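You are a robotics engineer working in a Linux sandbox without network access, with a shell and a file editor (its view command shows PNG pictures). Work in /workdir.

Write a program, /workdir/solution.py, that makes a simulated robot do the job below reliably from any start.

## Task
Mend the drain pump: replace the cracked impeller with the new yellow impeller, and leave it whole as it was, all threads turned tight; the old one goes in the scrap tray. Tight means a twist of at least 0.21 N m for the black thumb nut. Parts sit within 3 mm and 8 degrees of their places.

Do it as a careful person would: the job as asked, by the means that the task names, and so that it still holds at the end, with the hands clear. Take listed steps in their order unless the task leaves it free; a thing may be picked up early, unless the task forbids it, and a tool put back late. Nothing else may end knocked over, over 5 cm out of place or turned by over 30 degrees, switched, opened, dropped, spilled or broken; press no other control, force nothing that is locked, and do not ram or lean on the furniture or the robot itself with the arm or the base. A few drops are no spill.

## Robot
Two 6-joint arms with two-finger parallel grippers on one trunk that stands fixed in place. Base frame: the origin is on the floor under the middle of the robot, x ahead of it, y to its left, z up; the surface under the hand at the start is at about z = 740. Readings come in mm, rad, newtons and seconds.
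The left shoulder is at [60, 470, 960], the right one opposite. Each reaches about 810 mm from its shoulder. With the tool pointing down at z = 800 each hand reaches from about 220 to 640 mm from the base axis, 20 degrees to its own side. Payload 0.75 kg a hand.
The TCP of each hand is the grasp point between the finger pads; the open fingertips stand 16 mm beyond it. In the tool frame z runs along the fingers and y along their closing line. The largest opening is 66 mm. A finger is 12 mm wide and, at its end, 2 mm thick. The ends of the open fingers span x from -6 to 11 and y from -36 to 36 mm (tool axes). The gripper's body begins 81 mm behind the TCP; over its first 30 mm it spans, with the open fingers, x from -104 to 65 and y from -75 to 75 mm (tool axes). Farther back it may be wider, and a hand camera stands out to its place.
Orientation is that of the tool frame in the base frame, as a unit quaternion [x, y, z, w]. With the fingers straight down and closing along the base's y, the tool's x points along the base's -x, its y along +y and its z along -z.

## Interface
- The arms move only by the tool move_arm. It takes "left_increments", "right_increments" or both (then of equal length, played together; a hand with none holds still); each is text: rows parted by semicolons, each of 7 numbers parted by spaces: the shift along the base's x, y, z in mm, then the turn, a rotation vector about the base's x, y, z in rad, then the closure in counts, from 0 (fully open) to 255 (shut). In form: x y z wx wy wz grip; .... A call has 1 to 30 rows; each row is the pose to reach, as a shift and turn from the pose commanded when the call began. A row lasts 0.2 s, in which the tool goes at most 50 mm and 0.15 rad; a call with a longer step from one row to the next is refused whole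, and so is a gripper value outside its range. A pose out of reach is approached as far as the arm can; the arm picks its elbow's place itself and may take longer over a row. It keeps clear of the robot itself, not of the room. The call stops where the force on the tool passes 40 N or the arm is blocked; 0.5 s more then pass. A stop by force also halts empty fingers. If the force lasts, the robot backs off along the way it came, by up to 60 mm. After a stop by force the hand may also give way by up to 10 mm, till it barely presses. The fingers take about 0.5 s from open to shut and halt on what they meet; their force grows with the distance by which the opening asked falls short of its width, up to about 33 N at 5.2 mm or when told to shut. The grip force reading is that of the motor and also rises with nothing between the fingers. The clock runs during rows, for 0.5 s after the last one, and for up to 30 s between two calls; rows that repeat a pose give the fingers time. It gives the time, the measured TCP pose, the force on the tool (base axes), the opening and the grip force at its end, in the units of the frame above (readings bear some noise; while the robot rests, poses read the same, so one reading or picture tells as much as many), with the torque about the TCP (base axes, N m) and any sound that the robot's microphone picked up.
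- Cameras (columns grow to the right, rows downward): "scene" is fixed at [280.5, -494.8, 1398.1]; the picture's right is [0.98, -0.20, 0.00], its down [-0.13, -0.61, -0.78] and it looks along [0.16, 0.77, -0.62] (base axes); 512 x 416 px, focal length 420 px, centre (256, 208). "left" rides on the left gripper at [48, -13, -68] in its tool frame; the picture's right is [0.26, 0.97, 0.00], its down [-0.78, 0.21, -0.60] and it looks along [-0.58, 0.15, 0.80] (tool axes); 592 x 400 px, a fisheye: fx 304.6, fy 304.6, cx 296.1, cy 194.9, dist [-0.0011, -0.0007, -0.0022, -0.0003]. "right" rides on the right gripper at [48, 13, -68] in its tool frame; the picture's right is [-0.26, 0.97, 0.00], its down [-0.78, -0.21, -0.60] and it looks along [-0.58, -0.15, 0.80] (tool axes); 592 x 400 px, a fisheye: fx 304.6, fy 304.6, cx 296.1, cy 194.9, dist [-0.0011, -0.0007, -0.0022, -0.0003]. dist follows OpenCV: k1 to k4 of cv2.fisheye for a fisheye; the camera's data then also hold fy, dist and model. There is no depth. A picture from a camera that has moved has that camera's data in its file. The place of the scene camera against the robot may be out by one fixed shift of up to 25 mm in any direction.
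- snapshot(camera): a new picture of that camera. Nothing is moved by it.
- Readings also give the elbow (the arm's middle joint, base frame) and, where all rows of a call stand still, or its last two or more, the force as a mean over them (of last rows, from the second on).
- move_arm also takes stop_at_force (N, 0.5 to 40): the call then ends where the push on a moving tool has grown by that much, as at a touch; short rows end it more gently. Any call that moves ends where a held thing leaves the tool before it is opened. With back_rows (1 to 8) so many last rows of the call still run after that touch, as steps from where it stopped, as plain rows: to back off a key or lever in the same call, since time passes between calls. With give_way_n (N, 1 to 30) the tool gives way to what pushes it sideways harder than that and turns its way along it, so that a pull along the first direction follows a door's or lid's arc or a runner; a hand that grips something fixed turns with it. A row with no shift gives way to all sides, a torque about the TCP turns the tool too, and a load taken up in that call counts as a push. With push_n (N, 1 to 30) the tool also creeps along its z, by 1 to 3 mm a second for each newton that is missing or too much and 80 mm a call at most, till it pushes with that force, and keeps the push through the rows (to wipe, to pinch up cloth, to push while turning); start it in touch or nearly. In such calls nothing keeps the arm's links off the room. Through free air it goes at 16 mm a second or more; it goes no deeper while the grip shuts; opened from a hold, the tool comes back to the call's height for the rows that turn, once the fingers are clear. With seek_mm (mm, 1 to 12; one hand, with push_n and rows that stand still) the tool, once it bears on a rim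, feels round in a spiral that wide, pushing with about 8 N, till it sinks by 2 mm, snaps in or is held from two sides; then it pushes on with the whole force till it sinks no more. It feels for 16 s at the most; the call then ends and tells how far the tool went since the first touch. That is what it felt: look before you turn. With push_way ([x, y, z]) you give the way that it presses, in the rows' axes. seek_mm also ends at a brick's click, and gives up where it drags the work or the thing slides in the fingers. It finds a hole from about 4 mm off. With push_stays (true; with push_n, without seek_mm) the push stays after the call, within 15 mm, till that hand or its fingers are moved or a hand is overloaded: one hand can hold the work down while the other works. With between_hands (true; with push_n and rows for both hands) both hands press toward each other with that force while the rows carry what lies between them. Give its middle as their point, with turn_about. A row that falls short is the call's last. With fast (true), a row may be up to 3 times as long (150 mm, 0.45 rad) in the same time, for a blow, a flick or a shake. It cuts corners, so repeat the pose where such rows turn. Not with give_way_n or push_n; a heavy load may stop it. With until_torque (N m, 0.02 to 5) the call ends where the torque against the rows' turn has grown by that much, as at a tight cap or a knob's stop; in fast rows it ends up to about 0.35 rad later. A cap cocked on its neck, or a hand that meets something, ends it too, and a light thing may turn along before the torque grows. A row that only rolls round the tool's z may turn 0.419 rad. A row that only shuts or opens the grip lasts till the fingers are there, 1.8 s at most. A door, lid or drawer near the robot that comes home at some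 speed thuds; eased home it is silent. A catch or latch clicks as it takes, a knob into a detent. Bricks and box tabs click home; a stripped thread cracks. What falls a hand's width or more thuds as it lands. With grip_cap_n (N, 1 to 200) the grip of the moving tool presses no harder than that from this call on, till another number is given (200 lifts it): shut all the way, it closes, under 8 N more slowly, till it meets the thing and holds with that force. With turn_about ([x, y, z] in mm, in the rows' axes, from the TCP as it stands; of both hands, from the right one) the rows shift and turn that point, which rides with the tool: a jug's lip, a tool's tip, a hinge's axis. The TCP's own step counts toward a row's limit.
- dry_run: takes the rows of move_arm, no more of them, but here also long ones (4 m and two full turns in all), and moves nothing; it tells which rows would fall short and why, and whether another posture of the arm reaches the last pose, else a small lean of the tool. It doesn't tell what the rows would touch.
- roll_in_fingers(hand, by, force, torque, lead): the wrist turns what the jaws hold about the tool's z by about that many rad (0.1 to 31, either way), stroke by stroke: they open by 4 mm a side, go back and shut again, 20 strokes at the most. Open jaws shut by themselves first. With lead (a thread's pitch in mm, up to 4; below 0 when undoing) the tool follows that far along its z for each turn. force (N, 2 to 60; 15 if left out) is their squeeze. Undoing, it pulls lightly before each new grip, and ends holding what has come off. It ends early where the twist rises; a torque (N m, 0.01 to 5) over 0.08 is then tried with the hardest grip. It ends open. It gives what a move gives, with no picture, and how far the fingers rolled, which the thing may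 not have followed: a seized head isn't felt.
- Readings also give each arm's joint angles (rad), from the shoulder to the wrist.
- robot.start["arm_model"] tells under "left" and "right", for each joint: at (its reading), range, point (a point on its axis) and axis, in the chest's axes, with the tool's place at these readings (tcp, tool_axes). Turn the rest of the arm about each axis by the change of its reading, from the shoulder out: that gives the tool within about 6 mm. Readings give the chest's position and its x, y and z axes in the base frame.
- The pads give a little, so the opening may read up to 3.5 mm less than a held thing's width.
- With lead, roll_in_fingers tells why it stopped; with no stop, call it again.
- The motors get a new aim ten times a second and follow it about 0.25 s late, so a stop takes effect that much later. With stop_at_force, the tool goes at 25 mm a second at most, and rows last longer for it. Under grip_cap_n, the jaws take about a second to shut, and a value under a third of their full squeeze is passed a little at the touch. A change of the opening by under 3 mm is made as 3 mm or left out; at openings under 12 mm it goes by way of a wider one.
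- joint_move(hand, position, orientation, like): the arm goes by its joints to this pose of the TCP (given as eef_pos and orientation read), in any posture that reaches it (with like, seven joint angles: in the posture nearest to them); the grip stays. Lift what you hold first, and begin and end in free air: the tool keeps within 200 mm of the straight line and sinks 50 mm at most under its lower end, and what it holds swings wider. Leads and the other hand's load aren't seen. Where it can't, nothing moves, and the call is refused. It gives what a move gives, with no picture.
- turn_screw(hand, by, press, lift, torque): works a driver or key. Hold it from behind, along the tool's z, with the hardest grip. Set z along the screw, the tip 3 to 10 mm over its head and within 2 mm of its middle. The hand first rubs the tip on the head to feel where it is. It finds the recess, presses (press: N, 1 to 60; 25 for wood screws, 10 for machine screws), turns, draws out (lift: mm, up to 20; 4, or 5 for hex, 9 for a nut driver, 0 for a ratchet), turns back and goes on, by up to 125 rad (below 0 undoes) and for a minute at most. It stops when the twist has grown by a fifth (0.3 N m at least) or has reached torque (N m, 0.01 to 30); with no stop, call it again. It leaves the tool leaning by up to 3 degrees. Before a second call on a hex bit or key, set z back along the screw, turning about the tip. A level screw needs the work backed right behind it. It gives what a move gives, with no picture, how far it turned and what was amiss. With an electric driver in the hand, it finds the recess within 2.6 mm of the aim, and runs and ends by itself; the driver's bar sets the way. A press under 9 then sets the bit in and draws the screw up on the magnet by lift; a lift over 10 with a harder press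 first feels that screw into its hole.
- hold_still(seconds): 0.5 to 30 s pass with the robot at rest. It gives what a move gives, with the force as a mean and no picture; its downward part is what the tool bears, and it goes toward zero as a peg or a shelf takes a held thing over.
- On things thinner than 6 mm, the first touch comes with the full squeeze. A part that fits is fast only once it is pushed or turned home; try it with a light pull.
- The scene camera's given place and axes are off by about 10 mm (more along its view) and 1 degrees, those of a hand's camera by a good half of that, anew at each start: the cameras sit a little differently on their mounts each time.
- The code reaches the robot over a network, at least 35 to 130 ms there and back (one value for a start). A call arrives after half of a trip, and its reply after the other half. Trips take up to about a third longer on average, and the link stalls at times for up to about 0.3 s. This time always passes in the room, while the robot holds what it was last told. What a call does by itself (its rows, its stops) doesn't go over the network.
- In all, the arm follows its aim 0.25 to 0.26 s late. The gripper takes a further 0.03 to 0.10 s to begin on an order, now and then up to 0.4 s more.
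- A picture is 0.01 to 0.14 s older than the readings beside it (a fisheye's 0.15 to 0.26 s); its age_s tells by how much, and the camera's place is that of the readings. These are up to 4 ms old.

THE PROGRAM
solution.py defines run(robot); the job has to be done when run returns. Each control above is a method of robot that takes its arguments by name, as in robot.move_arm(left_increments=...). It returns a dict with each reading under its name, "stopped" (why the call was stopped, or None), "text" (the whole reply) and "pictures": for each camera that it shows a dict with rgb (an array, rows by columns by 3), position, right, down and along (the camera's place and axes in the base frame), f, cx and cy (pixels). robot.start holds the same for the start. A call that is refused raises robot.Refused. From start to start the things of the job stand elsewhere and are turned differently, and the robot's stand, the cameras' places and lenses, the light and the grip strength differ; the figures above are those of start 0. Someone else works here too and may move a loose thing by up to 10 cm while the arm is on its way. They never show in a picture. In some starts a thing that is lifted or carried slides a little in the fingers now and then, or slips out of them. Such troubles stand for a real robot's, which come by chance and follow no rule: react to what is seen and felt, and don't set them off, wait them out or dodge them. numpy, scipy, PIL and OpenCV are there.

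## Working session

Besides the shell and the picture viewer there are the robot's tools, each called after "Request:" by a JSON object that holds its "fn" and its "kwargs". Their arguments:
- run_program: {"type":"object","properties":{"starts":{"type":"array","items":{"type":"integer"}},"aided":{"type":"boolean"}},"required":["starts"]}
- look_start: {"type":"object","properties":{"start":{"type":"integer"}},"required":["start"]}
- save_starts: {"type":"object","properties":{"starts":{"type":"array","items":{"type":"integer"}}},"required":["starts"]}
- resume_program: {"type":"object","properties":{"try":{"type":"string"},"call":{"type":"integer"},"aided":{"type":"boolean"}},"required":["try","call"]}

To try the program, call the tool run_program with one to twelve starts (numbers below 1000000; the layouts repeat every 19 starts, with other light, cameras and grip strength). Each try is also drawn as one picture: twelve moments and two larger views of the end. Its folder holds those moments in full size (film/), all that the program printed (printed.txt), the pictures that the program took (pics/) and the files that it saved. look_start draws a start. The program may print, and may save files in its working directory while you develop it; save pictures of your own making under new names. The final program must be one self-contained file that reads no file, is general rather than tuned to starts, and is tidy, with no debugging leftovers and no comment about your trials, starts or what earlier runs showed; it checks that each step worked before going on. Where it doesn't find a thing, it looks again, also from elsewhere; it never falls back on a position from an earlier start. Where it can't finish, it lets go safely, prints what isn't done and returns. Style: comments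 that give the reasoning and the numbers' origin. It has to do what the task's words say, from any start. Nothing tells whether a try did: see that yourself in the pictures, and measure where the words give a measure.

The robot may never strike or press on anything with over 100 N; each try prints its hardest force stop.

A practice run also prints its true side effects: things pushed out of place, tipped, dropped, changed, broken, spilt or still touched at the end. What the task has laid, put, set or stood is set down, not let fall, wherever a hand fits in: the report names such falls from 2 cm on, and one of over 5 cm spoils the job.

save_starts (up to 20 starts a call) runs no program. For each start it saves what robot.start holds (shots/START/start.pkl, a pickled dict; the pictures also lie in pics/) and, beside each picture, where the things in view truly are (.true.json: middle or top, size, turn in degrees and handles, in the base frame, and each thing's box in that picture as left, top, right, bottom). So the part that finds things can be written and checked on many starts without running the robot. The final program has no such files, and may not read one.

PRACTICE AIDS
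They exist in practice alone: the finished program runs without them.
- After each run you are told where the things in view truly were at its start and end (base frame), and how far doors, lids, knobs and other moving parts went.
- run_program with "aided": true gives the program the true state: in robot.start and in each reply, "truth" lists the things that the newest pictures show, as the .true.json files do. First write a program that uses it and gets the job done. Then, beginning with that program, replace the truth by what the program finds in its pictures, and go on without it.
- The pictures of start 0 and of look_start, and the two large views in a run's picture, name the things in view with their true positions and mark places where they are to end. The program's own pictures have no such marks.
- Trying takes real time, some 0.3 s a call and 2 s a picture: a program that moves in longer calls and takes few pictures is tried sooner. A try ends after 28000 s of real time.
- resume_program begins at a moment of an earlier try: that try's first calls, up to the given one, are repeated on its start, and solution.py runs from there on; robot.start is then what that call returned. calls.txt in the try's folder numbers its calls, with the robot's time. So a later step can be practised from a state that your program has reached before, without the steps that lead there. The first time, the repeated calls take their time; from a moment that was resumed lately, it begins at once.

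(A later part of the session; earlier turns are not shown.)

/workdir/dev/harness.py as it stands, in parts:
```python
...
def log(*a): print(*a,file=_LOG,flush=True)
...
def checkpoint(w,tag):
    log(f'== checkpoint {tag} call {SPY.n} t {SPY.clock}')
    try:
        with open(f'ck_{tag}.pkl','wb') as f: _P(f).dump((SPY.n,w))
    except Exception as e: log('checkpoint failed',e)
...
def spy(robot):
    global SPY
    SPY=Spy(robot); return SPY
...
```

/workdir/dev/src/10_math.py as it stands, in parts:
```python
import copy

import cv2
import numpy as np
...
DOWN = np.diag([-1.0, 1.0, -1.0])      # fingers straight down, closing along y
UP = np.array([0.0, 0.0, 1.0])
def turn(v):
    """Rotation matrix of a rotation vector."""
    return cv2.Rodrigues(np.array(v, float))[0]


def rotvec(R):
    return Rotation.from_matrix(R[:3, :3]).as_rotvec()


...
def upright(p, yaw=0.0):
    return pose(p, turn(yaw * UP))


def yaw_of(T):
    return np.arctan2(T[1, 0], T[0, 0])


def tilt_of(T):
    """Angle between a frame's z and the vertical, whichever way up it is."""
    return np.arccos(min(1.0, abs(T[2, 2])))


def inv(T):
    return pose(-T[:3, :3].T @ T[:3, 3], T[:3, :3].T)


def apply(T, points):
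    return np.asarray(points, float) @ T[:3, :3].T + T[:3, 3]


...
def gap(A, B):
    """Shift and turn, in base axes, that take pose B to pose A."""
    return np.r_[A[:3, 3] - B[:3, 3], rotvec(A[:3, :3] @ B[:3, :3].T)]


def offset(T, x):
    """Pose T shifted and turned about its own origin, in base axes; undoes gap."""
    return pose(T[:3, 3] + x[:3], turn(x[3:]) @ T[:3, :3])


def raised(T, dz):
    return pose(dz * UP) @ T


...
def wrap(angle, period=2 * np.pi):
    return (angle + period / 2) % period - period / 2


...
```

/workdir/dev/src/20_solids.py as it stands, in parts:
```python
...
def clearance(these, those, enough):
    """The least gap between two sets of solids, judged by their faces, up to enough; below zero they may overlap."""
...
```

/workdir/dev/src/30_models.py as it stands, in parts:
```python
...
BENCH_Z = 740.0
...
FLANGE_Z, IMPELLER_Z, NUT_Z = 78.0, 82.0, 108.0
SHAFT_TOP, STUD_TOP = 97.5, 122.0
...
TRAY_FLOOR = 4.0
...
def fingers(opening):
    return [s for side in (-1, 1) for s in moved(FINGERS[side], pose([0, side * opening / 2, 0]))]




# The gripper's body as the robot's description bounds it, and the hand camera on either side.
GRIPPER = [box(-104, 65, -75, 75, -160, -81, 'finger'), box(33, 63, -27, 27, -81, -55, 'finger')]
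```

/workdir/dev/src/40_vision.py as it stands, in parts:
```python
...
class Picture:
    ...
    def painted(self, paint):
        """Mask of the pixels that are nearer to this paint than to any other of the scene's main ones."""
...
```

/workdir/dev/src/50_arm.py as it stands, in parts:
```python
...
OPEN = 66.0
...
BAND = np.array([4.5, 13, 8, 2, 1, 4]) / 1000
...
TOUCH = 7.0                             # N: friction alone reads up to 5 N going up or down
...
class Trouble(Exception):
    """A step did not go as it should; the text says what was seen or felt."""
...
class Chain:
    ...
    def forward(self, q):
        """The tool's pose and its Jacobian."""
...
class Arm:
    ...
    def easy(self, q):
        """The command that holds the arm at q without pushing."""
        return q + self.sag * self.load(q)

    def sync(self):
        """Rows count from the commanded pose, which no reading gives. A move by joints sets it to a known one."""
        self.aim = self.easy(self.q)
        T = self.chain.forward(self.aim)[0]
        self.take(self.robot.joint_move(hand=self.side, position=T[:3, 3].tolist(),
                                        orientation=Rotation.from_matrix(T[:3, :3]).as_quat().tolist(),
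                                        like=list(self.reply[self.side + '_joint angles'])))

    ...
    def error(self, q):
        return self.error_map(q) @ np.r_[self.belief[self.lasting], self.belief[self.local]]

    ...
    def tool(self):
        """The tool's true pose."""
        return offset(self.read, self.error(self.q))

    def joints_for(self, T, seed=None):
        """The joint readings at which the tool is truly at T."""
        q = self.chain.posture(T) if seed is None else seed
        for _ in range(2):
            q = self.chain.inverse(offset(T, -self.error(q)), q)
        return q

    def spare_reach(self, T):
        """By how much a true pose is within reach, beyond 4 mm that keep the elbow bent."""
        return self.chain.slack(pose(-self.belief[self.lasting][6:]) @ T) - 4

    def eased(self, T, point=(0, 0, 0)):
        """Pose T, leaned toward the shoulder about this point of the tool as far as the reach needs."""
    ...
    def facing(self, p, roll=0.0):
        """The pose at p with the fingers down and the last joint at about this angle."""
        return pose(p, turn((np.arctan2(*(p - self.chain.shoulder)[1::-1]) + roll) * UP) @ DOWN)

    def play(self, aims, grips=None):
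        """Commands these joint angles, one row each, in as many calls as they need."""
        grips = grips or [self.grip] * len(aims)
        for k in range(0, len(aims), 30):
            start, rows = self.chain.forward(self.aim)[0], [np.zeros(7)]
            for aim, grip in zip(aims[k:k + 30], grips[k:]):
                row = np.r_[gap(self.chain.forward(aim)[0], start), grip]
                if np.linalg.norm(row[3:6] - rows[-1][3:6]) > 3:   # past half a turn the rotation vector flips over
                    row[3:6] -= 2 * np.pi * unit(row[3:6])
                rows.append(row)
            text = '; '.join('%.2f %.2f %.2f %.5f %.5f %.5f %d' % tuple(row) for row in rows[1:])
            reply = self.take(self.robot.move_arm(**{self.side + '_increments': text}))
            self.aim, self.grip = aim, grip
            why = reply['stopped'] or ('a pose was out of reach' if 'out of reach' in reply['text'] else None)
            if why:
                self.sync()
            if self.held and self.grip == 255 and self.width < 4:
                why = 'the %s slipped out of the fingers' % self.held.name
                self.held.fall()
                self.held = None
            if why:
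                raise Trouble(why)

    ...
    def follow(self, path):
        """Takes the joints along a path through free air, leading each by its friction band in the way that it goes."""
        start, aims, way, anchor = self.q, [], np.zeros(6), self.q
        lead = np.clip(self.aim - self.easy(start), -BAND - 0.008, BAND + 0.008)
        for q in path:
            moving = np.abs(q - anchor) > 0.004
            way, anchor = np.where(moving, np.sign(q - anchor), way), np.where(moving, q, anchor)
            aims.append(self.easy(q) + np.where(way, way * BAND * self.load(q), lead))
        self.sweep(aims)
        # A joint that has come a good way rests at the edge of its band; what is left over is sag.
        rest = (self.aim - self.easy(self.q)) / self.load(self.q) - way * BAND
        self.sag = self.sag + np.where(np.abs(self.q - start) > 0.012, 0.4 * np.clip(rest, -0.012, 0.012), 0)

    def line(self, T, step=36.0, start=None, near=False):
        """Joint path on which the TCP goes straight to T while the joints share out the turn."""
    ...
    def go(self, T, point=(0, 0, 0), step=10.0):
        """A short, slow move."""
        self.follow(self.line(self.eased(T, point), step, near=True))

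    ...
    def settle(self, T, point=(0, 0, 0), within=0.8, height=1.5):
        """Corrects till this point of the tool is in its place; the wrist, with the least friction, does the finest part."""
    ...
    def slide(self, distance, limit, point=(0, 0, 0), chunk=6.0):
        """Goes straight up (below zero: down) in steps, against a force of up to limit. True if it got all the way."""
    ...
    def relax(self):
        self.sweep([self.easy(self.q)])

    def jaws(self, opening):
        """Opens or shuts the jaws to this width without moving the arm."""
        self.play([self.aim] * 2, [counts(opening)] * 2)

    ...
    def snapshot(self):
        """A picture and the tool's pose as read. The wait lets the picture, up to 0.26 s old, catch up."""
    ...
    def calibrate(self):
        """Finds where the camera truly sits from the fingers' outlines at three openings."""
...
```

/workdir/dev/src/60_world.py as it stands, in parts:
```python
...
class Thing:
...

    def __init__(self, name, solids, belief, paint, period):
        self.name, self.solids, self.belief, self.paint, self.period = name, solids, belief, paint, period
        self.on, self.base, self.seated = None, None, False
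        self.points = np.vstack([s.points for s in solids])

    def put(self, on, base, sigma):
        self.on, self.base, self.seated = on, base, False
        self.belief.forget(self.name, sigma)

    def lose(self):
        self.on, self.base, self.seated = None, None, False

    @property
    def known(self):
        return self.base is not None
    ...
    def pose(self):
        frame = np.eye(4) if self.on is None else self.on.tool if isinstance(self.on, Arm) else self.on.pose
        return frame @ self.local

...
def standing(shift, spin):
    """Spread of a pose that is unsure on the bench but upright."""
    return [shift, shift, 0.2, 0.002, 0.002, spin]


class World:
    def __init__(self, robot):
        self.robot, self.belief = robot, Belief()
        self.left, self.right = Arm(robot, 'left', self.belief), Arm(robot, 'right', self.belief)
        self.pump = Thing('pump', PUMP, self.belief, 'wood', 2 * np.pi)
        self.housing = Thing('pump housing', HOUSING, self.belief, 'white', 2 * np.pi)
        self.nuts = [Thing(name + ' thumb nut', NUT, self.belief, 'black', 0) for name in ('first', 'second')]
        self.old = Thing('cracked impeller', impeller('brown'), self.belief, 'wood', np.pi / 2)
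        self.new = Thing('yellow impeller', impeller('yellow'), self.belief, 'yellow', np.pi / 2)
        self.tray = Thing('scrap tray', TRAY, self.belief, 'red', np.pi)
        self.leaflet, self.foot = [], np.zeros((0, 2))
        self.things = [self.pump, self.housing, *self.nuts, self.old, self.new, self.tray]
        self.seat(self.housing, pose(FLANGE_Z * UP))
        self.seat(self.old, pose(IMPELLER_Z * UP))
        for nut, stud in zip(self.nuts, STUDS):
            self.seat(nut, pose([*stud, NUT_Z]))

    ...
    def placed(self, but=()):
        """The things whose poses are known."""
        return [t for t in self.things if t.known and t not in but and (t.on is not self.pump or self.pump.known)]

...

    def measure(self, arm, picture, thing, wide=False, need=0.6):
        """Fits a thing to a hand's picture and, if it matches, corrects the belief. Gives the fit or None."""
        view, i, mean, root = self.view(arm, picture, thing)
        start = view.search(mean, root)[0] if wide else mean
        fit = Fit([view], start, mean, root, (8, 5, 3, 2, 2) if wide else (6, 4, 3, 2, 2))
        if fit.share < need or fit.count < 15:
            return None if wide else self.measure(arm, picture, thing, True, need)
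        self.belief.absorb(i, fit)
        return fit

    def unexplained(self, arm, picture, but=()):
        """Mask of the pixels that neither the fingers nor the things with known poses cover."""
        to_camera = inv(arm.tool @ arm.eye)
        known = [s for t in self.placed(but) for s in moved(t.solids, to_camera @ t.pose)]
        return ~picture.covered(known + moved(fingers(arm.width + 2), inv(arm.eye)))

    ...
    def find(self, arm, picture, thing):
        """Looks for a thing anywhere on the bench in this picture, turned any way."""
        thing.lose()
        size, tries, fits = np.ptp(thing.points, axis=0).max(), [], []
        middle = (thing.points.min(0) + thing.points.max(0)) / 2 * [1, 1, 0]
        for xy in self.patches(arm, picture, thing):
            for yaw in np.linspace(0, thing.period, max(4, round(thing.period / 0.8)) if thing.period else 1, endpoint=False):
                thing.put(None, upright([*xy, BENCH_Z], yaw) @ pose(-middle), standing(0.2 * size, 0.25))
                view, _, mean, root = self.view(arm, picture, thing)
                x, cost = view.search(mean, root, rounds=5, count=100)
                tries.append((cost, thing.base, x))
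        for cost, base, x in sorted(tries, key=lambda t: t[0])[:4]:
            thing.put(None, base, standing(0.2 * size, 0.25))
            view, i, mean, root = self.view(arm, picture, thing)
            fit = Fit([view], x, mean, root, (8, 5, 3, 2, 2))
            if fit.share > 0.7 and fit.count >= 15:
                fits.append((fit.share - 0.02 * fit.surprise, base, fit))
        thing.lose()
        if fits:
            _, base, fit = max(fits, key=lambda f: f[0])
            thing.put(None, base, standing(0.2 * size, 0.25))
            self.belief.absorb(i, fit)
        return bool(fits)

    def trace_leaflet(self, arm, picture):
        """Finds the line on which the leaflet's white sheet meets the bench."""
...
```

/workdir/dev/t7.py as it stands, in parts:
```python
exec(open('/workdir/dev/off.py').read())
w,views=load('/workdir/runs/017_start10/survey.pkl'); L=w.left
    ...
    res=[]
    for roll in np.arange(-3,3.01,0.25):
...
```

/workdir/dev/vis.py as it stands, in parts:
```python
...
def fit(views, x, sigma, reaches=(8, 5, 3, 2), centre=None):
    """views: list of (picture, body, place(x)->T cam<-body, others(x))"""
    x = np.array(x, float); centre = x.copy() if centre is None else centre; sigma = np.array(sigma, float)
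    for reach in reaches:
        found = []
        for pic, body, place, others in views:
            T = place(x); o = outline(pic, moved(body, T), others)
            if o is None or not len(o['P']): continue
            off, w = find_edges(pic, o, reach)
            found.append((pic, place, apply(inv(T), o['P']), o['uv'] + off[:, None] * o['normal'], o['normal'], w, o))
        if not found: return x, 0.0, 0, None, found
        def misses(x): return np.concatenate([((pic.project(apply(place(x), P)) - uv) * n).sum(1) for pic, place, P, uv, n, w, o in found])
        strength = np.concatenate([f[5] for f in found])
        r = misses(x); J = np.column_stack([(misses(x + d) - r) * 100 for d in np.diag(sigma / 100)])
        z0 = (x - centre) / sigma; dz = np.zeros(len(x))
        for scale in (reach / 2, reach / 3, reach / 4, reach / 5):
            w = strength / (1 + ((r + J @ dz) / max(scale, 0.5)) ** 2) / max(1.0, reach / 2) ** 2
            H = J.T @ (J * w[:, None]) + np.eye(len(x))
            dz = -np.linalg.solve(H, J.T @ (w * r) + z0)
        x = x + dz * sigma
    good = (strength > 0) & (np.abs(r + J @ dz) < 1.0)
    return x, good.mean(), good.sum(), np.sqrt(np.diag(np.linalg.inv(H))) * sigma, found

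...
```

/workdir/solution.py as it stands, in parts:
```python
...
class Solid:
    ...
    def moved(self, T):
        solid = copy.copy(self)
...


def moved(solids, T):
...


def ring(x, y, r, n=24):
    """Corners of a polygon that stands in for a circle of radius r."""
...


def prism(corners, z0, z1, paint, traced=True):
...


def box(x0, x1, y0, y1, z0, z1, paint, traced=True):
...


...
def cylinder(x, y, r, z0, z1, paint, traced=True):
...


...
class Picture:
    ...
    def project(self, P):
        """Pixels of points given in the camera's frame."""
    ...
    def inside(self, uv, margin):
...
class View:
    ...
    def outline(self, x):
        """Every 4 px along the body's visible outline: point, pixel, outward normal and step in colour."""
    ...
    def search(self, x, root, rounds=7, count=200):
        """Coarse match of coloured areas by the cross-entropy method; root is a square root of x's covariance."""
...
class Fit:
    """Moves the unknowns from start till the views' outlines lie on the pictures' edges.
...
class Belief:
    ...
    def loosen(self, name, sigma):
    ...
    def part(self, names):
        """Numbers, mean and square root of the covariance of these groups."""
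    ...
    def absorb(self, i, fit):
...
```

View /tmp/m.png

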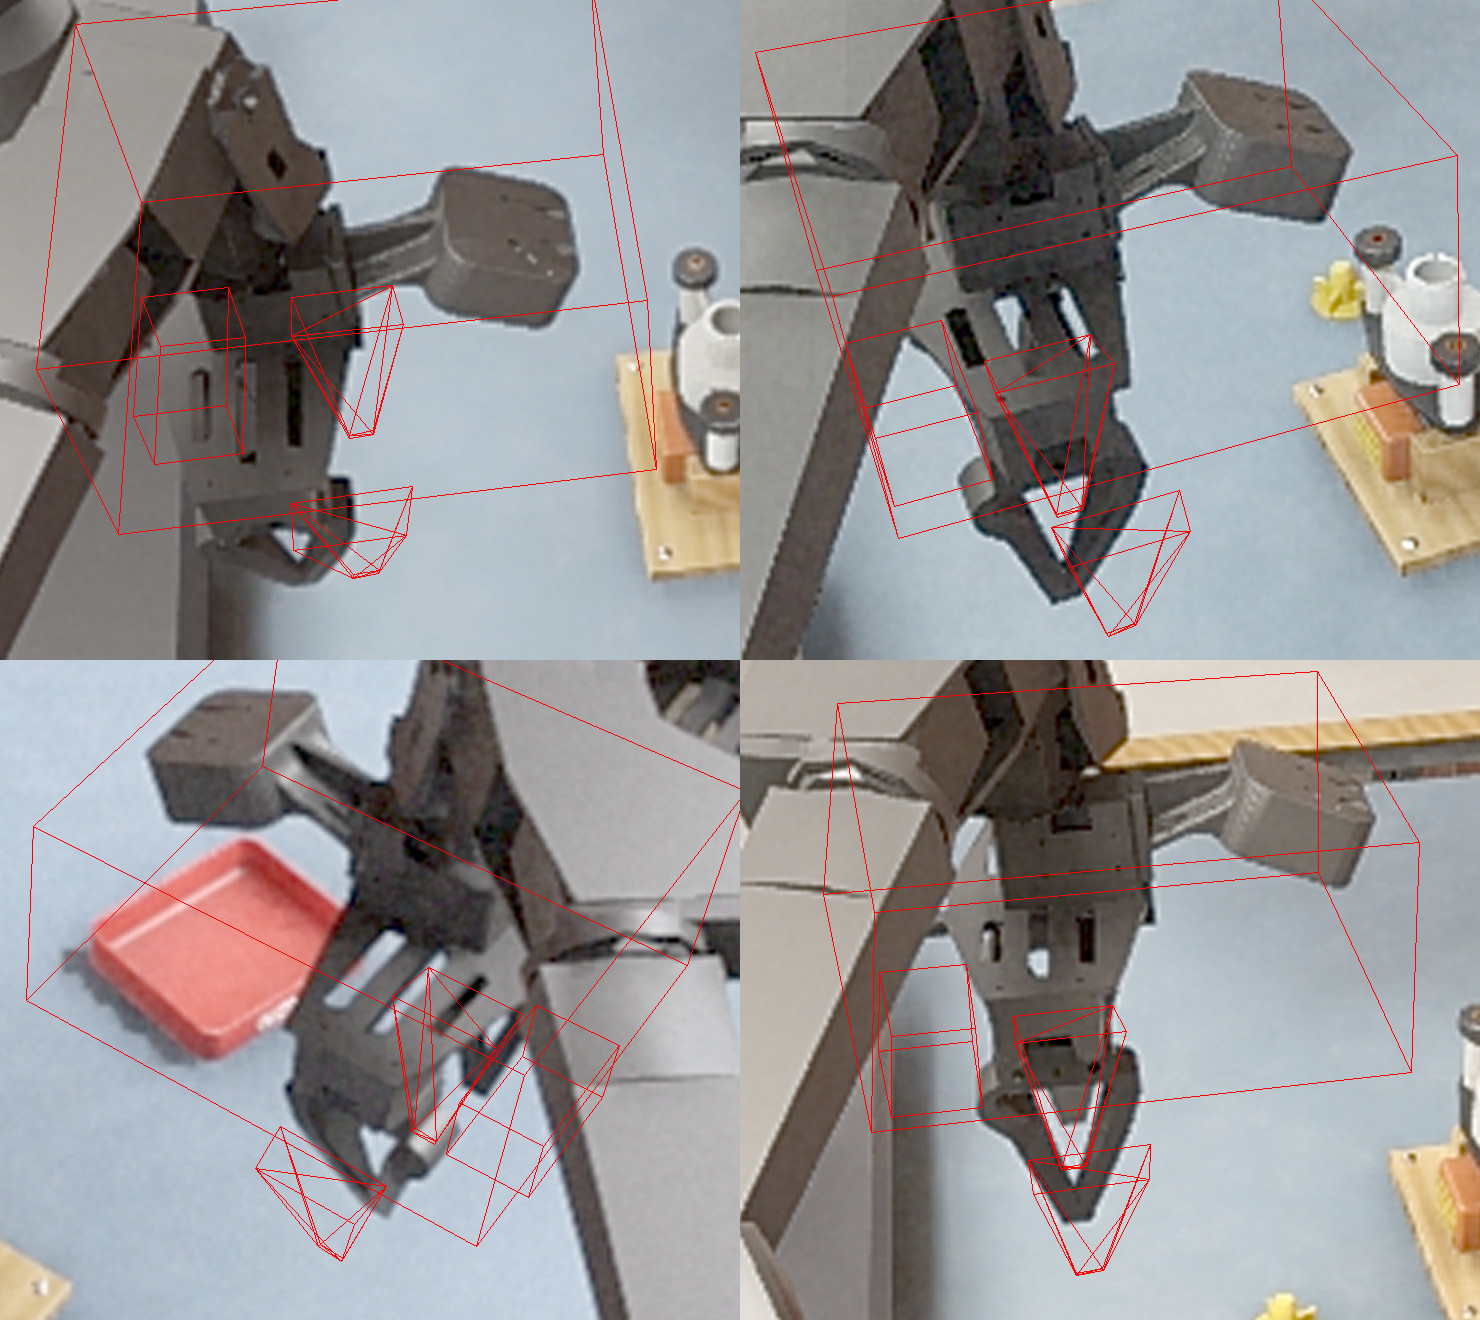

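```bash
cd /workdir/dev; python3 - <<'EOF'
s=open('src/30_models.py').read()
a=s.index("# The gripper's body as")
s=s[:a]+'''# The gripper's body within the bounds that the robot's description gives: the rail, the box on its bracket, the camera.
GRIPPER = [prism([(x, s * y) for x, y in ((-30, 75), (30, 75), (65, 30)) for s in (-1, 1)], -160, -81, 'finger'),
           box(-104, -30, -28, 28, -160, -81, 'finger'), box(33, 63, -27, 27, -81, -55, 'finger')]
PAD = np.array([0, 0, 11.0])            # where the pads bear, in tool axes

# How a part is held: the pads' height over its base, the opening on the way in, and the width read in the grip.
Hold = namedtuple('Hold', 'height opening width')
NUT_HOLD, HOUSING_HOLD, IMPELLER_HOLD = Hold(9.5, 42, 26.4), Hold(41, 48, 29), Hold(20.5, 34, 13.6)
'''
open('src/30_models.py','w').write(s)
s=open('src/10_math.py').read()
s=s.replace("import copy\n","import copy\nfrom collections import namedtuple\n",1)
open('src/10_math.py','w').write(s)

s=open('src/50_arm.py').read()
s=s.replace('''        start, aims, way, anchor = self.q, [], np.zeros(6), self.q
        lead = np.clip(self.aim - self.easy(start), -BAND - 0.008, BAND + 0.008)
        for q in path:
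            moving = np.abs(q - anchor) > 0.004
''','''        aims, way, anchor, turned_back = [], np.zeros(6), self.q, self.q
        lead = np.clip(self.aim - self.easy(self.q), -BAND - 0.008, BAND + 0.008)
        for q in path:
            moving = np.abs(q - anchor) > 0.004
            turned_back = np.where(moving & (np.sign(q - anchor) != way), anchor, turned_back)
''',1)
s=s.replace("np.where(np.abs(self.q - start) > 0.012, 0.4 * np.clip(rest, -0.012, 0.012), 0)","np.where(way * (self.q - turned_back) > 0.012, 0.5 * np.clip(rest, -0.012, 0.012), 0)",1)
s=s.replace('''    def joints_for(''','''    def tool_at(self, q):
        return offset(self.chain.forward(q)[0], self.error(q))

    def joints_for(''',1)
open('src/50_arm.py','w').write(s)

s=open('src/60_world.py').read()
s=s.replace('''    def __init__(self, name, solids, belief, paint, period):
        self.name, self.solids, self.belief, self.paint, self.period = name, solids, belief, paint, period
''','''    def __init__(self, name, solids, belief, paint, period, hold=None):
        self.name, self.solids, self.belief = name, solids, belief
        self.paint, self.period, self.hold = paint, period, hold
''',1)
s=s.replace('''        self.on, self.base, self.seated = None, None, False
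        self.points''','''        self.on, self.base, self.seated, self.last_place = None, None, False, None
        self.points''',1)
s=s.replace('''    def lose(self):
        self.on, self.base, self.seated = None, None, False
''','''    def lose(self):
        if self.known:
            self.last_place = self.xy
        self.on, self.base, self.seated = None, None, False
''',1)
s=s.replace("'white', 2 * np.pi)","'white', 2 * np.pi, HOUSING_HOLD)").replace("'black', 0)","'black', 0, NUT_HOLD)").replace("'wood', np.pi / 2)","'wood', np.pi / 2, IMPELLER_HOLD)").replace("'yellow', np.pi / 2)","'yellow', np.pi / 2, IMPELLER_HOLD)")
a=s.index('    def measure('); b=s.index('    def unexplained(')
s=s[:a]+'''    def measure(self, arm, picture, thing, wide=False, least=15, calm=np.inf):
        """Fits a thing to a hand's picture and, if it matches, corrects the belief.

        A match has at least so many outline points, and lies at most calm deviations from what was believed.
        """
        view, i, mean, root = self.view(arm, picture, thing)
        if len(view.outline(mean)[0]) < least:
            return None
        start = view.search(mean, root)[0] if wide else mean
        fit = Fit([view], start, mean, root, (8, 5, 3, 2, 2) if wide else (6, 4, 3, 2, 2))
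        if fit.share < 0.6 or fit.count < least or fit.surprise > calm:
            return None if wide else self.measure(arm, picture, thing, True, least, calm)
        self.belief.absorb(i, fit)
        return fit

    def look(self, arm):
        """Takes a picture, and checks by it the thing in the hand and, against the fixed pump, the hand's pose."""
        picture, thing = arm.snapshot(), arm.held
        if thing:
            self.belief.loosen(thing.name, [0.3, 0.1, 0.4, 0.002, 0.003, 0.005])
            if not self.measure(arm, picture, thing, calm=3.5):
                self.belief.loosen(thing.name, [2.5, 0.3, 3.5, 0.02, 0.15, 0.05])      # it has slid
                self.measure(arm, picture, thing, wide=True)
        if self.pump.known:
            self.measure(arm, picture, self.pump, least=40)
        return picture

'''+s[b:]
s=s.replace('''        thing.lose()
        size, tries''','''        thing.lose()
        size, tries''',1)
s=s.replace('''        log('   tries',thing.name,np.sort([t[0] for t in tries])[:6])\n''','')
s=s.replace('''        thing.lose()
        if fits:
            _, base, fit''','''        thing.base = None
        if fits:
            _, base, fit''',1)
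open('src/60_world.py','w').write(s)
s=open('src/50_arm.py').read()
s=s.replace("self.held.fall()","self.held.lose()")
open('src/50_arm.py','w').write(s)
EOF
cat > src/70_handling.py <<'EOF'
# ----------------------------------------------------------------------------- fetching and putting down

SIDE = {'left': 1, 'right': -1}
PARKED = {'left': (320, 450, 980), 'right': (300, -380, 980)}
# Places, high over the leaflet's top, from which the hand cameras see all of the bench that is within reach.
LOOKOUTS = [('left', 430, 110), ('left', 270, 200), ('right', 330, -100), ('left', 330, 420), ('right', 250, -130),
            ('left', 500, 330), ('right', 470, -200), ('right', 330, -330), ('left', 250, 80), ('left', 520, 200)]
LOOKOUT_Z, OVERVIEW_Z = 1030.0, 900.0


class Handling(World):
    def __init__(self, robot):
        super().__init__(robot)
        self.arms = [self.left, self.right]
        self.active, self.taken_spots = None, []

    def obstacles(self, but=()):
        return self.leaflet + [s for t in self.placed(but) if t.on not in self.arms for s in moved(t.solids, t.pose)]

    @staticmethod
    def hand(arm):
        return GRIPPER + fingers(arm.width) + (moved(arm.held.solids, arm.held.local) if arm.held else [])

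    def cruise(self, arm, T):
        """Up, across and down to T, no higher than it takes to pass 18 mm over everything."""
        hand, obstacles, A = self.hand(arm), self.obstacles(), arm.tool
        low = max(A[2, 3], T[2, 3])
        for z in np.arange(low, max(low + 1, 1050), 15):
            up = arm.line(arm.eased(raised(A, z - A[2, 3])), near=True)
            across = arm.line(arm.eased(raised(T, z - T[2, 3])), start=up[-1])
            if all(clearance(moved(hand, arm.tool_at(q)), obstacles, 18) >= 18 for q in up[-1:] + across):
                break
        # A pose is repeated at each corner, since the arm trails its aim and would cut it.
        arm.follow(up + up[-1:] + across + across[-1:] + arm.line(arm.eased(T), 25, across[-1], near=True))

    def park(self, arm):
        self.cruise(arm, pose(PARKED[arm.side], DOWN))

    def travel(self, arm, T):
        """Moves one hand to T, with the other one out of the way."""
        if self.active not in (None, arm):
            self.park(self.active)
        self.active = arm
        self.cruise(arm, T)

    def wake(self):
        """Gets both arms ready: known commands, and cameras placed against the fingers over the plain bench."""
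        for arm in self.arms:
            arm.sync()
        for arm, places in ((self.right, ((300, -220), (360, -150), (270, -120))),
                            (self.left, ((320, 430), (290, 350), (380, 470)))):
            for xy in places:
                self.cruise(arm, pose([*xy, 960], DOWN))
                if arm.calibrate():
                    break
            else:
                raise Trouble('the %s camera does not see its fingers' % arm.side)
            self.park(arm)

    def survey(self, wanted):
        """Looks over the bench from one place after the other till these things are found."""
        for side, x, y in LOOKOUTS:
            if all(thing.known for thing in wanted):
                return
            arm = getattr(self, side)
            self.travel(arm, pose([x, y, LOOKOUT_Z], DOWN))
            if not arm.held:
                arm.jaws(OPEN)
            picture = self.look(arm)
            for thing in wanted:
                if not thing.known:
                    self.find(arm, picture, thing)
            if self.pump.known:
                self.trace_leaflet(arm, picture)
        missing = [thing.name for thing in wanted if not thing.known]
        if missing:
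            raise Trouble('not found: ' + ', '.join(missing))

    def nearest_arm(self, xy):
        return min(self.arms, key=lambda arm: np.linalg.norm(arm.chain.shoulder[:2] - xy))

    def locate(self, arm, thing):
        """Finds a loose thing anew, since it may have been moved: from above its last place, then from all round."""
        xy = thing.xy if thing.known else thing.last_place
        for shift, roll in (((-20, 0), 0), ((-60, 50), -0.8), ((-60, -50), 0.8)) if xy is not None else ():
            self.travel(arm, arm.facing(np.r_[xy + shift, OVERVIEW_Z + 50 * abs(roll)], roll))
            if not arm.held:
                arm.jaws(OPEN)
            if self.find(arm, self.look(arm), thing):
                return
        self.survey([thing])

    def plan_grasp(self, arm, thing, keyed):
        """Cost and pose of the best grasp: clear of everything, with little lean and, if keyed, square to the thing."""
        p = apply(thing.pose, thing.hold.height * UP)
        square = wrap(yaw_of(thing.pose) - yaw_of(arm.facing(p) @ pose(R=DOWN)) + np.arange(4) * thing.period)
        options = []
        for roll in [*np.arange(-2.5, 2.6, 0.25), *square[np.abs(square) < 2.8]]:
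            for lean in np.r_[0, -np.arange(0.02, 0.1, 0.02), -np.arange(0.1, 0.7, 0.05), np.arange(0.05, 0.7, 0.05)]:
                G = arm.facing(p, roll) @ pose(R=turn([0, lean, 0])) @ pose(-PAD)
                if arm.spare_reach(G) > 2:
                    again = keyed and (roll not in square or abs(lean) > 0.05)      # it would need a second grasp
                    options.append((0.4 * abs(roll) + 6 * abs(lean) + 2 * again, G))
        hand, obstacles, best = GRIPPER + fingers(thing.hold.opening), self.obstacles(but=[thing]), (np.inf, None)
        for cost, G in sorted(options, key=lambda option: option[0]):
            if cost >= best[0]:
                break
            room = min(clearance(moved(hand, raised(G, z)), obstacles, 12) for z in (0, 25))
            if room > 1 and cost + 0.4 * (12 - room) < best[0]:
                best = cost + 0.4 * (12 - room), G
        return best

    def grip(self, arm, thing, grasp):
        """From just above, goes down round a thing and shuts on it; grasp() gives the pose as it is then believed."""
        arm.go(raised(grasp(), 2), PAD, step=8)
        if arm.force[2] > TOUCH + 4:
            raise Trouble('a finger came down on something at the ' + thing.name)
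        picture = self.look(arm)
        if not thing.seated:
            self.belief.loosen(thing.name, standing(0.7, 0.01))
            if not self.measure(arm, picture, thing, calm=5):
                raise Trouble('the %s is not between the fingers' % thing.name)
        arm.settle(grasp(), PAD, within=1.0)
        self.shut(arm, thing)

    @staticmethod
    def shut(arm, thing):
        arm.jaws(0)
        if abs(arm.width - thing.hold.width) > 3:
            arm.jaws(thing.hold.opening)
            raise Trouble('the grip on the %s has the wrong width' % thing.name)

    @staticmethod
    def attach(arm, thing):
        """From now on the thing rides in the hand; shutting has centred it between the pads."""
        local = inv(arm.tool) @ thing.pose
        local[1, 3] -= apply(local, thing.hold.height * UP)[1]
        thing.put(arm, local, [0.8, 0.4, 1.0, 0.012, 0.012, 0.03])
        arm.held = thing

    def pick(self, thing, keyed=False, prefer=None):
        """Takes a loose thing off the bench with the arm that gets at it best."""
        prefer = prefer or self.left
        xy = thing.xy if thing.known else thing.last_place
        within = xy is not None and np.linalg.norm(prefer.chain.shoulder[:2] - xy) < 690
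        self.locate(prefer if within or xy is None else self.nearest_arm(xy), thing)
        arm = None
        for _ in range(5):
            plans = [(*self.plan_grasp(a, thing, keyed), a) for a in self.arms]
            cost, G, best = min(plans, key=lambda plan: plan[0] + 1.5 * (plan[2] is not (arm or prefer)))
            if G is None:
                raise Trouble('no hand gets at the ' + thing.name)
            miss = gap(best.eased(raised(G, 30)), best.tool)
            if arm is best and np.linalg.norm(miss[:2]) < 8 and np.linalg.norm(miss[3:]) < 0.3:
                break
            arm = best
            self.travel(arm, raised(G, 30))
            arm.jaws(thing.hold.opening)
            if not self.find(arm, self.look(arm), thing):
                raise Trouble('the %s is no longer where it was seen' % thing.name)
        else:
            raise Trouble('the views of the %s do not agree' % thing.name)
        relative = inv(thing.pose) @ G
        self.grip(arm, thing, lambda: thing.pose @ relative)
        self.attach(arm, thing)
        arm.go(raised(arm.tool, 25), PAD)
        self.look(arm)

    def carried_to(self, arm, xy, z):
        """The tool's pose that stands the held thing upright there, with the wrist turned as it is now."""
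        def bearing(p):
            return np.arctan2(*(p - arm.chain.shoulder[:2])[::-1])

        thing = arm.held
        return upright([*xy, z], yaw_of(thing.pose) + bearing(xy) - bearing(thing.xy)) @ inv(thing.local)

    def free_spot(self, arm, users):
        """The nearest place on the bench with room for the hand, and within easy reach of these arms."""
        hand, obstacles = self.hand(arm), self.obstacles()
        room = [cylinder(0, 0, 65, 0, 60, 'bench')]
        spots = [np.array([x, y], float) for x in range(310, 570, 20) for y in range(-200, 570, 20)]
        for xy in sorted(spots, key=lambda xy: np.linalg.norm(xy - arm.held.xy)):
            if (all(290 < np.linalg.norm(xy - user.chain.shoulder[:2]) < 570 for user in users)
                    and all(np.linalg.norm(xy - other) > 70 for other in self.taken_spots)
                    and clearance(moved(room, pose([*xy, BENCH_Z])), obstacles, 20) >= 20
                    and clearance(moved(hand, self.carried_to(arm, xy, BENCH_Z)), obstacles, 25) >= 25):
                return xy
        raise Trouble('no free place for the ' + arm.held.name)

    def is_bare(self, arm, picture, xy):
        """Whether all that the picture shows of the bench within 45 mm of a place is bare."""
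        disc = np.array([(*(xy + r * p), BENCH_Z) for r in range(5, 50, 5) for p in ring(0, 0, 1.0)])
        uv = picture.project(apply(inv(arm.tool @ arm.eye), disc))
        u, v = uv[picture.inside(uv, 1)].round().astype(int).T
        seen = self.unexplained(arm, picture)[v, u]
        return seen.sum() > 30 and picture.painted('bench')[v, u][seen].mean() > 0.93

    def lower(self, arm, floor):
        """Lowers the held thing till the surface at this height bears it, lets go and draws the hand up."""
        thing = arm.held

        def height():
            return apply(thing.pose, thing.points)[:, 2].min() - floor

        arm.go(raised(arm.tool, 7 - height()), PAD, step=8)
        if arm.slide(-height() - 10, TOUCH, PAD, chunk=4) or height() > 7:
            raise Trouble('the %s does not come to rest where the surface should be' % thing.name)
        arm.relax()
        place = upright([*thing.xy, floor], yaw_of(thing.pose))
        arm.held = None
        thing.put(None, place, standing(2, 0.05))
        arm.jaws(thing.hold.opening + 4)
        arm.go(raised(arm.tool, 40), PAD, step=12)

    def put_down(self, arm, users):
        """Stands the held thing on a free place of the bench."""
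        for _ in range(6):
            xy = self.free_spot(arm, users)
            self.travel(arm, self.carried_to(arm, xy, BENCH_Z + 45))
            if self.is_bare(arm, self.look(arm), xy):
                break
            self.taken_spots.append(xy)
        else:
            raise Trouble('no bare place for the ' + arm.held.name)
        arm.go(self.carried_to(arm, xy, BENCH_Z + 20), PAD)
        self.lower(arm, BENCH_Z)


EOF
cat > src/80_job.py <<'EOF'
# ----------------------------------------------------------------------------- the job

STROKE = 2.85                           # the last joint turns from minus this to plus this; its range is 3.05
LEAD = 2 * STROKE / (2 * np.pi)         # mm that a nut travels in a stroke: the thread's pitch is 1 mm
THREAD = 6.0                            # mm of thread over a nut's seat; above that the stud is plain
TWIST = 0.33                            # N m: half as much again as asked, and below the 0.5 at which the pads slip
FIRM = 35.0                             # N as read: 25 for a push fit and the friction, short of the stop at 40


class Job(Handling):
    def __init__(self, robot):
        super().__init__(robot)
        self.seats = {part: part.local for part in (self.housing, self.old, *self.nuts)}
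        self.seats[self.new] = self.seats[self.old]
        self.tight, self.scrapped = set(), False

    def height(self, part):
        """How far a part is over its seat."""
        return (inv(self.pump.pose @ self.seats[part]) @ part.pose)[2, 3]

    def study(self):
        """Finds the things, then views the pump from three sides, which tells how the left hand truly leans."""
        self.survey([self.pump, self.new, self.tray])
        arm = self.left
        for shift, roll in (((-70, -30, 210), 0.7), ((-30, 60, 190), -0.5), ((-50, 0, 180), 0.2)):
            self.travel(arm, arm.facing(self.pump.pose[:3, 3] + shift, roll))
            picture = arm.snapshot()
            if not self.measure(arm, picture, self.pump, least=40):
                self.pump.lose()
                raise Trouble('the pump is not where it was seen')
            self.trace_leaflet(arm, picture)

    def grip_seated(self, part, roll=None):
        """Grips a part on the pump: a nut with the last joint at roll, another part square to the pump."""
        arm = self.left

        def grasp():
            p = apply(part.pose, part.hold.height * UP)
            return (pose(p, self.pump.pose[:3, :3] @ DOWN) if roll is None else arm.facing(p, roll)) @ pose(-PAD)

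        self.travel(arm, raised(grasp(), 35))
        arm.jaws(part.hold.opening)
        self.look(arm)
        self.grip(arm, part, grasp)

    def turn_nut(self, nut, angle):
        """Rolls the last joint, with the nut in its grip, to this angle, and keeps count of the nut's height."""
        arm = self.left
        before, lift = arm.q[5], (angle - arm.q[5]) / (2 * np.pi)
        arm.roll(angle, lift)
        height = np.clip(self.height(nut) + (arm.q[5] - before) / (2 * np.pi), 0, THREAD)
        self.seat(nut, raised(self.seats[nut], height))
        if abs(arm.width - nut.hold.width) > 3:
            raise Trouble('the fingers slipped on the ' + nut.name)

    def regrip_nut(self, nut, angle):
        arm = self.left
        arm.jaws(nut.hold.opening - 3)
        arm.roll(angle)
        grasp = pose(apply(nut.pose, nut.hold.height * UP), arm.facing(nut.pose[:3, 3], angle)[:3, :3]) @ pose(-PAD)
        miss = apply(grasp, PAD) - apply(arm.tool, PAD)
        if np.linalg.norm(miss[:2]) > 2 or abs(miss[2]) > 2:
            arm.settle(grasp, PAD, within=1.0)
        self.shut(arm, nut)

    def unscrew(self, nut):
        arm = self.left
        if nut.seated:
            self.grip_seated(nut, -STROKE)
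            for _ in range(14):
                self.turn_nut(nut, STROKE)
                # Once the thread should have run out, a light pull tells whether it has.
                if self.height(nut) > THREAD - 0.01:
                    before = inv(arm.tool) @ nut.pose
                    if arm.slide(4, 12, PAD):
                        break
                    arm.relax()
                self.regrip_nut(nut, -STROKE)
            else:
                raise Trouble('the %s does not come off' % nut.name)
            nut.put(None, arm.tool @ before, standing(1, 0.1))
            self.attach(arm, nut)
            self.draw_off(nut, STUD_TOP - NUT_Z)
        if nut.on is arm:
            self.put_down(arm, [arm])

    def draw_off(self, part, top):
        """Draws the held part straight up till it is clear of its studs or its shaft, whose top is this far over the seat."""
        if not self.left.slide(top + 5 - self.height(part), FIRM, PAD, chunk=8):
            raise Trouble('the %s sticks' % part.name)
        self.left.go(raised(self.left.tool, 15), PAD)

    def take_off(self, part, top):
        self.grip_seated(part)
        self.attach(self.left, part)
        self.draw_off(part, top)

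    def open_pump(self):
        if self.housing.seated:
            self.take_off(self.housing, STUD_TOP - FLANGE_Z)
        if self.left.held:
            self.put_down(self.left, [self.left])

    def scrap(self):
        """Takes the cracked impeller to the tray; if that lies beyond one arm's reach, the other takes it over on the bench."""
        old, tray = self.old, self.tray
        if old.seated:
            self.take_off(old, SHAFT_TOP - IMPELLER_Z)
        for _ in range(4):
            xy = tray.xy if tray.known else tray.last_place
            if old.on not in self.arms:
                self.pick(old, prefer=self.nearest_arm(xy))
            arm = old.on
            if arm is self.nearest_arm(xy) or np.linalg.norm(xy - arm.chain.shoulder[:2]) < 635:
                self.locate(arm, tray)
                if np.linalg.norm(tray.xy - xy) < 30:
                    break
            else:
                self.put_down(arm, self.arms)
        else:
            raise Trouble('no hand gets the cracked impeller to the tray')
        self.travel(arm, self.carried_to(arm, tray.xy, BENCH_Z + 55))
        self.belief.loosen(tray.name, standing(3, 0.03))
        if not self.measure(arm, self.look(arm), tray, least=30, calm=5):
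            raise Trouble('the tray is no longer under the hand')
        arm.go(self.carried_to(arm, tray.xy, BENCH_Z + 35), PAD)
        self.lower(arm, BENCH_Z + TRAY_FLOOR)
        old.put(tray, inv(tray.pose) @ old.pose, standing(3, 0.1))

    def squarely_held(self, part):
        """Whether the part sits in the left hand as a push straight down needs it."""
        if part.on is not self.left:
            return False
        local = part.local @ pose(R=DOWN)
        pads = apply(inv(part.local), PAD)
        square = not part.period or abs(wrap(yaw_of(local), part.period)) < 0.25
        return square and tilt_of(local) < 0.09 and abs(pads[2] - part.hold.height) < 3.5 and abs(local[0, 3]) < 4

    def fetch(self, part):
        for _ in range(5):
            if self.squarely_held(part):
                return
            if part.on in self.arms:
                self.put_down(part.on, [self.left, part.on])
            self.pick(part, keyed=part.period > 0)
        raise Trouble('the %s does not sit squarely in the hand' % part.name)

    def put_on(self, part, top, bottom, force, roll=None):
        """Sets a part over its shaft or studs and pushes it down from top to bottom, both as heights over its seat."""
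        arm = self.left
        self.fetch(part)
        if part.period:
            # Of the turns in which it looks the same, the one nearest to the hand's usual turn.
            spin = -part.period * np.round(yaw_of(part.local @ pose(R=DOWN)) / -part.period)
        else:
            seat = self.pump.pose @ self.seats[part]
            spin = yaw_of(inv(seat) @ arm.facing(seat[:3, 3], roll) @ part.local)

        def over(height):
            return self.pump.pose @ self.seats[part] @ upright(height * UP, spin) @ inv(part.local)

        self.travel(arm, over(top + 28))
        self.look(arm)
        arm.go(over(top + 7), part.local[:3, 3], step=7)
        self.look(arm)
        if not self.squarely_held(part):
            raise Trouble('the %s has slid in the fingers' % part.name)
        base = part.local[:3, 3]
        arm.settle(over(top + 5), base, within=0.6, height=2)
        if arm.slide(top - 4 - self.height(part), force, base, chunk=3):
            arm.slide(bottom - 6 - self.height(part), force, base, chunk=7)
        arm.relax()
        self.look(arm)
        if self.height(part) > bottom + 2.5:
            raise Trouble('the %s stops %.0f mm short of its seat' % (part.name, self.height(part) - bottom))
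        arm.held = None
        self.seat(part, raised(self.seats[part], bottom))

    def let_go(self, part):
        self.left.jaws(part.hold.opening)
        self.left.go(raised(self.left.tool, 35), PAD, step=12)

    def fit_impeller(self):
        if not self.new.seated:
            self.put_on(self.new, SHAFT_TOP - IMPELLER_Z, 0, FIRM)
            self.let_go(self.new)

    def close_pump(self):
        if not self.housing.seated:
            self.put_on(self.housing, STUD_TOP - FLANGE_Z, 0, 16)
            self.let_go(self.housing)

    def screw_on(self, nut):
        arm = self.left
        if nut.seated:
            self.grip_seated(nut, STROKE)
        else:
            self.put_on(nut, STUD_TOP - NUT_Z, THREAD, 10, STROKE)
        while self.height(nut) > LEAD + 0.3:
            self.turn_nut(nut, -STROKE)
            self.regrip_nut(nut, STROKE)
        # The rest goes in small steps. The twist grows by about 1 N m a rad once the nut is on its seat.
        readings = []
        for _ in range(8):
            while arm.aim[5] > 0.2 - STROKE:
                friction = max(0.1, np.median([r for r in readings if r < 0.22] or [0.14]))
                twist = readings[-1] - friction if readings else 0.1
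                if twist > TWIST:
                    self.tight.add(nut)
                    arm.roll(arm.q[5])
                    self.let_go(nut)
                    return
                self.turn_nut(nut, arm.aim[5] - (0.18 if twist < 0.06 else 0.05))
                readings.append(arm.torque[2])
            self.regrip_nut(nut, STROKE)
            readings.append(0.22)
        raise Trouble('the %s does not get tight' % nut.name)

    def recover(self):
        """After trouble: draws the hand up, and opens it unless it carries something."""
        arm = self.active
        if arm is None:
            return
        arm.relax()
        if arm.held:
            arm.slide(20, FIRM, PAD)
        else:
            arm.jaws(max(arm.width, 42))
            arm.go(raised(arm.tool, max(0, min(40, OVERVIEW_Z + 30 - arm.tool[2, 3]))), PAD)

    def attempt(self, step, *parts):
        """Runs a step, up to six times; each step goes on from whatever state the things are in."""
        for count in range(6):
            try:
                if count:
                    self.recover()
                step(*parts)
                return True
            except (Trouble, self.robot.Refused) as why:
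                print('Trouble:', why)
        return False

    def steps(self):
        first, second = self.nuts
        return [('get ready', self.wake), ('find the things', self.study),
                ('take off the first nut', self.unscrew, first), ('take off the second nut', self.unscrew, second),
                ('lift off the housing', self.open_pump), ('scrap the cracked impeller', self.scrap),
                ('fit the yellow impeller', self.fit_impeller), ('put the housing back', self.close_pump),
                ('screw on the first nut', self.screw_on, first), ('screw on the second nut', self.screw_on, second)]


EOF
cat > h2.py <<'EOF'
def tr(name=''): return [(t['name'][:9],t['centre'],t['yaw'],t['tilt']) for t in (SPY.truth or []) if name in t['name'] and 'tilt' in t and 'leaf' not in t['name']]
def _wrap(cls,name,after=None):
    f=getattr(cls,name)
    def g(self,*a,**k):
        d=' '.join(x.name if isinstance(x,Thing) else x.side if isinstance(x,Arm) else '%.1f'%x if isinstance(x,(int,float)) else '' for x in a)
        n0=SPY.n
        try: r=f(self,*a,**k)
        except Trouble as e:
            if not hasattr(e,'seen'): e.seen=1; log(f'! #{SPY.n} {SPY.clock:.0f}s in {name} {d}: {e}')
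            raise
        log(f'> #{SPY.n} ({SPY.n-n0}) {name} {d} ->',r if isinstance(r,(bool,np.bool_)) else '',after(self,*a,**k) if after else '')
        return r
    setattr(cls,name,g)
def _miss(a,T,point=(0,0,0),*x,**k): T=a.eased(T,point); return (apply(T,point)-apply(a.tool,point)).round(1)
_wrap(Arm,'settle',_miss); _wrap(Arm,'slide',lambda a,*x,**k:(a.force,a.tool[:3,3].round(1)))
_wrap(Arm,'calibrate',lambda a:gap(a.eye,a.mount)[:3].round(1))
def _th(w,arm,pic,t): return (t.pose[:3,3].round(1),round(np.degrees(yaw_of(t.pose))),tr(t.name.split()[-1])) if t.known else tr(t.name.split()[-1])
_wrap(World,'find',_th)
def _lk(w,arm):
    t=arm.held
    if t: return (t.name,'local',t.local[:3,3].round(1),np.degrees(rotvec(t.local[:3,:3]@DOWN)).round(0),'rel',(inv(w.pump.pose@w.seats[t])@t.pose)[:3,3].round(1),tr(t.name.split()[-1])) 
    return ''
_wrap(World,'look',_lk)
for n in ('pick','put_down','lower','grip','travel'): _wrap(Handling,n)
for n in ('put_on','draw_off','regrip_nut'): _wrap(Job,n)
_tn=Job.turn_nut
def _t(self,nut,angle): _tn(self,nut,angle); log('  turn %.2f tz %.2f w %.1f h %.2f'%(angle,self.left.torque[2],self.left.width,self.height(nut)))
Job.turn_nut=_t
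def go_on(job,first=0,last=99):
    for k,(name,step,*parts) in enumerate(job.steps()):
        if not first<=k<=last: continue
        checkpoint(job,str(k)); log('=== step',k,name)
        if not job.attempt(step,*parts): print('NOT DONE',name); return False
    return True
EOF
cat > e12.py <<'EOF'
def run(robot):
    robot=spy(robot); job=Job(robot)
    if go_on(job): job.park(job.left); print('done',SPY.n)
EOF
cat > mk.sh <<'EOF'
#!/bin/bash
# usage: mk.sh exp.py  -> dev solution;  mk.sh -> final solution
cd /workdir/dev
if [ -n "$1" ]; then cat src/[0-8]*.py harness.py h2.py $1 > ../solution.py; else cat src/*.py > ../solution.py; fi
python3 -m py_compile ../solution.py
EOF
printf '\n\n' >> src/60_world.py; ./mk.sh e12.py; python3 t7.py 2>&1 | head -4
```

```text
(656, 159)
[[ -0.13  28.77   0.25 -21.77]
 [ -0.45  11.4   -0.25 -21.77]
 [  1.86   6.42   2.5   28.65]]
```

Request:
{"fn": "run_program", "kwargs": {"starts": [4], "aided": true}}

```text
start 4: the program ran to its end; ended at 337 s after 226 calls; force stops 0; side effects: drain worn is still touched; picture: runs/019_start4/film.png
truly, at the start (base frame, mm): yellow impeller middle [367.0, 51.0, 754.0], turned 63.0 degrees; pump housing middle [506.0, 200.0, 846.0], turned -90.0 degrees; black thumb nut middle [478.0, 254.0, 856.0], turned -90.0 degrees; black thumb nut middle [478.0, 146.0, 856.0], turned -90.0 degrees; drain scrap top [428.0, -159.0, 744.0], turned -90.0 degrees; scrap tray middle [428.0, -159.0, 755.0], turned -90.0 degrees
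truly, at the end (base frame, mm): yellow impeller middle [367.0, 51.0, 754.0], turned 63.0 degrees; pump housing middle [349.0, 263.0, 768.0], turned -95.0 degrees; black thumb nut middle [472.0, 384.0, 748.0], turned 42.0 degrees; black thumb nut middle [335.0, 164.0, 748.0], turned 5.0 degrees; cracked impeller middle [493.0, 198.0, 954.0], turned -91.0 degrees; drain scrap top [428.0, -159.0, 744.0], turned -90.0 degrees; pump leaflet middle [802.0, 220.0, 873.0], turned -77.0 degrees; scrap tray middle [428.0, -159.0, 755.0], turned -90.0 degrees
Trouble: stopped in row 2 (left hand): the arm was blocked; the commanded pose is now the measured one
Trouble: no free place for the cracked impeller
Trouble: no free place for the cracked impeller
Trouble: no free place for the cracked impeller
Trouble: no free place for the cracked impeller
Trouble: no free place for the cracked impeller
NOT DONE scrap the cracked impeller
```

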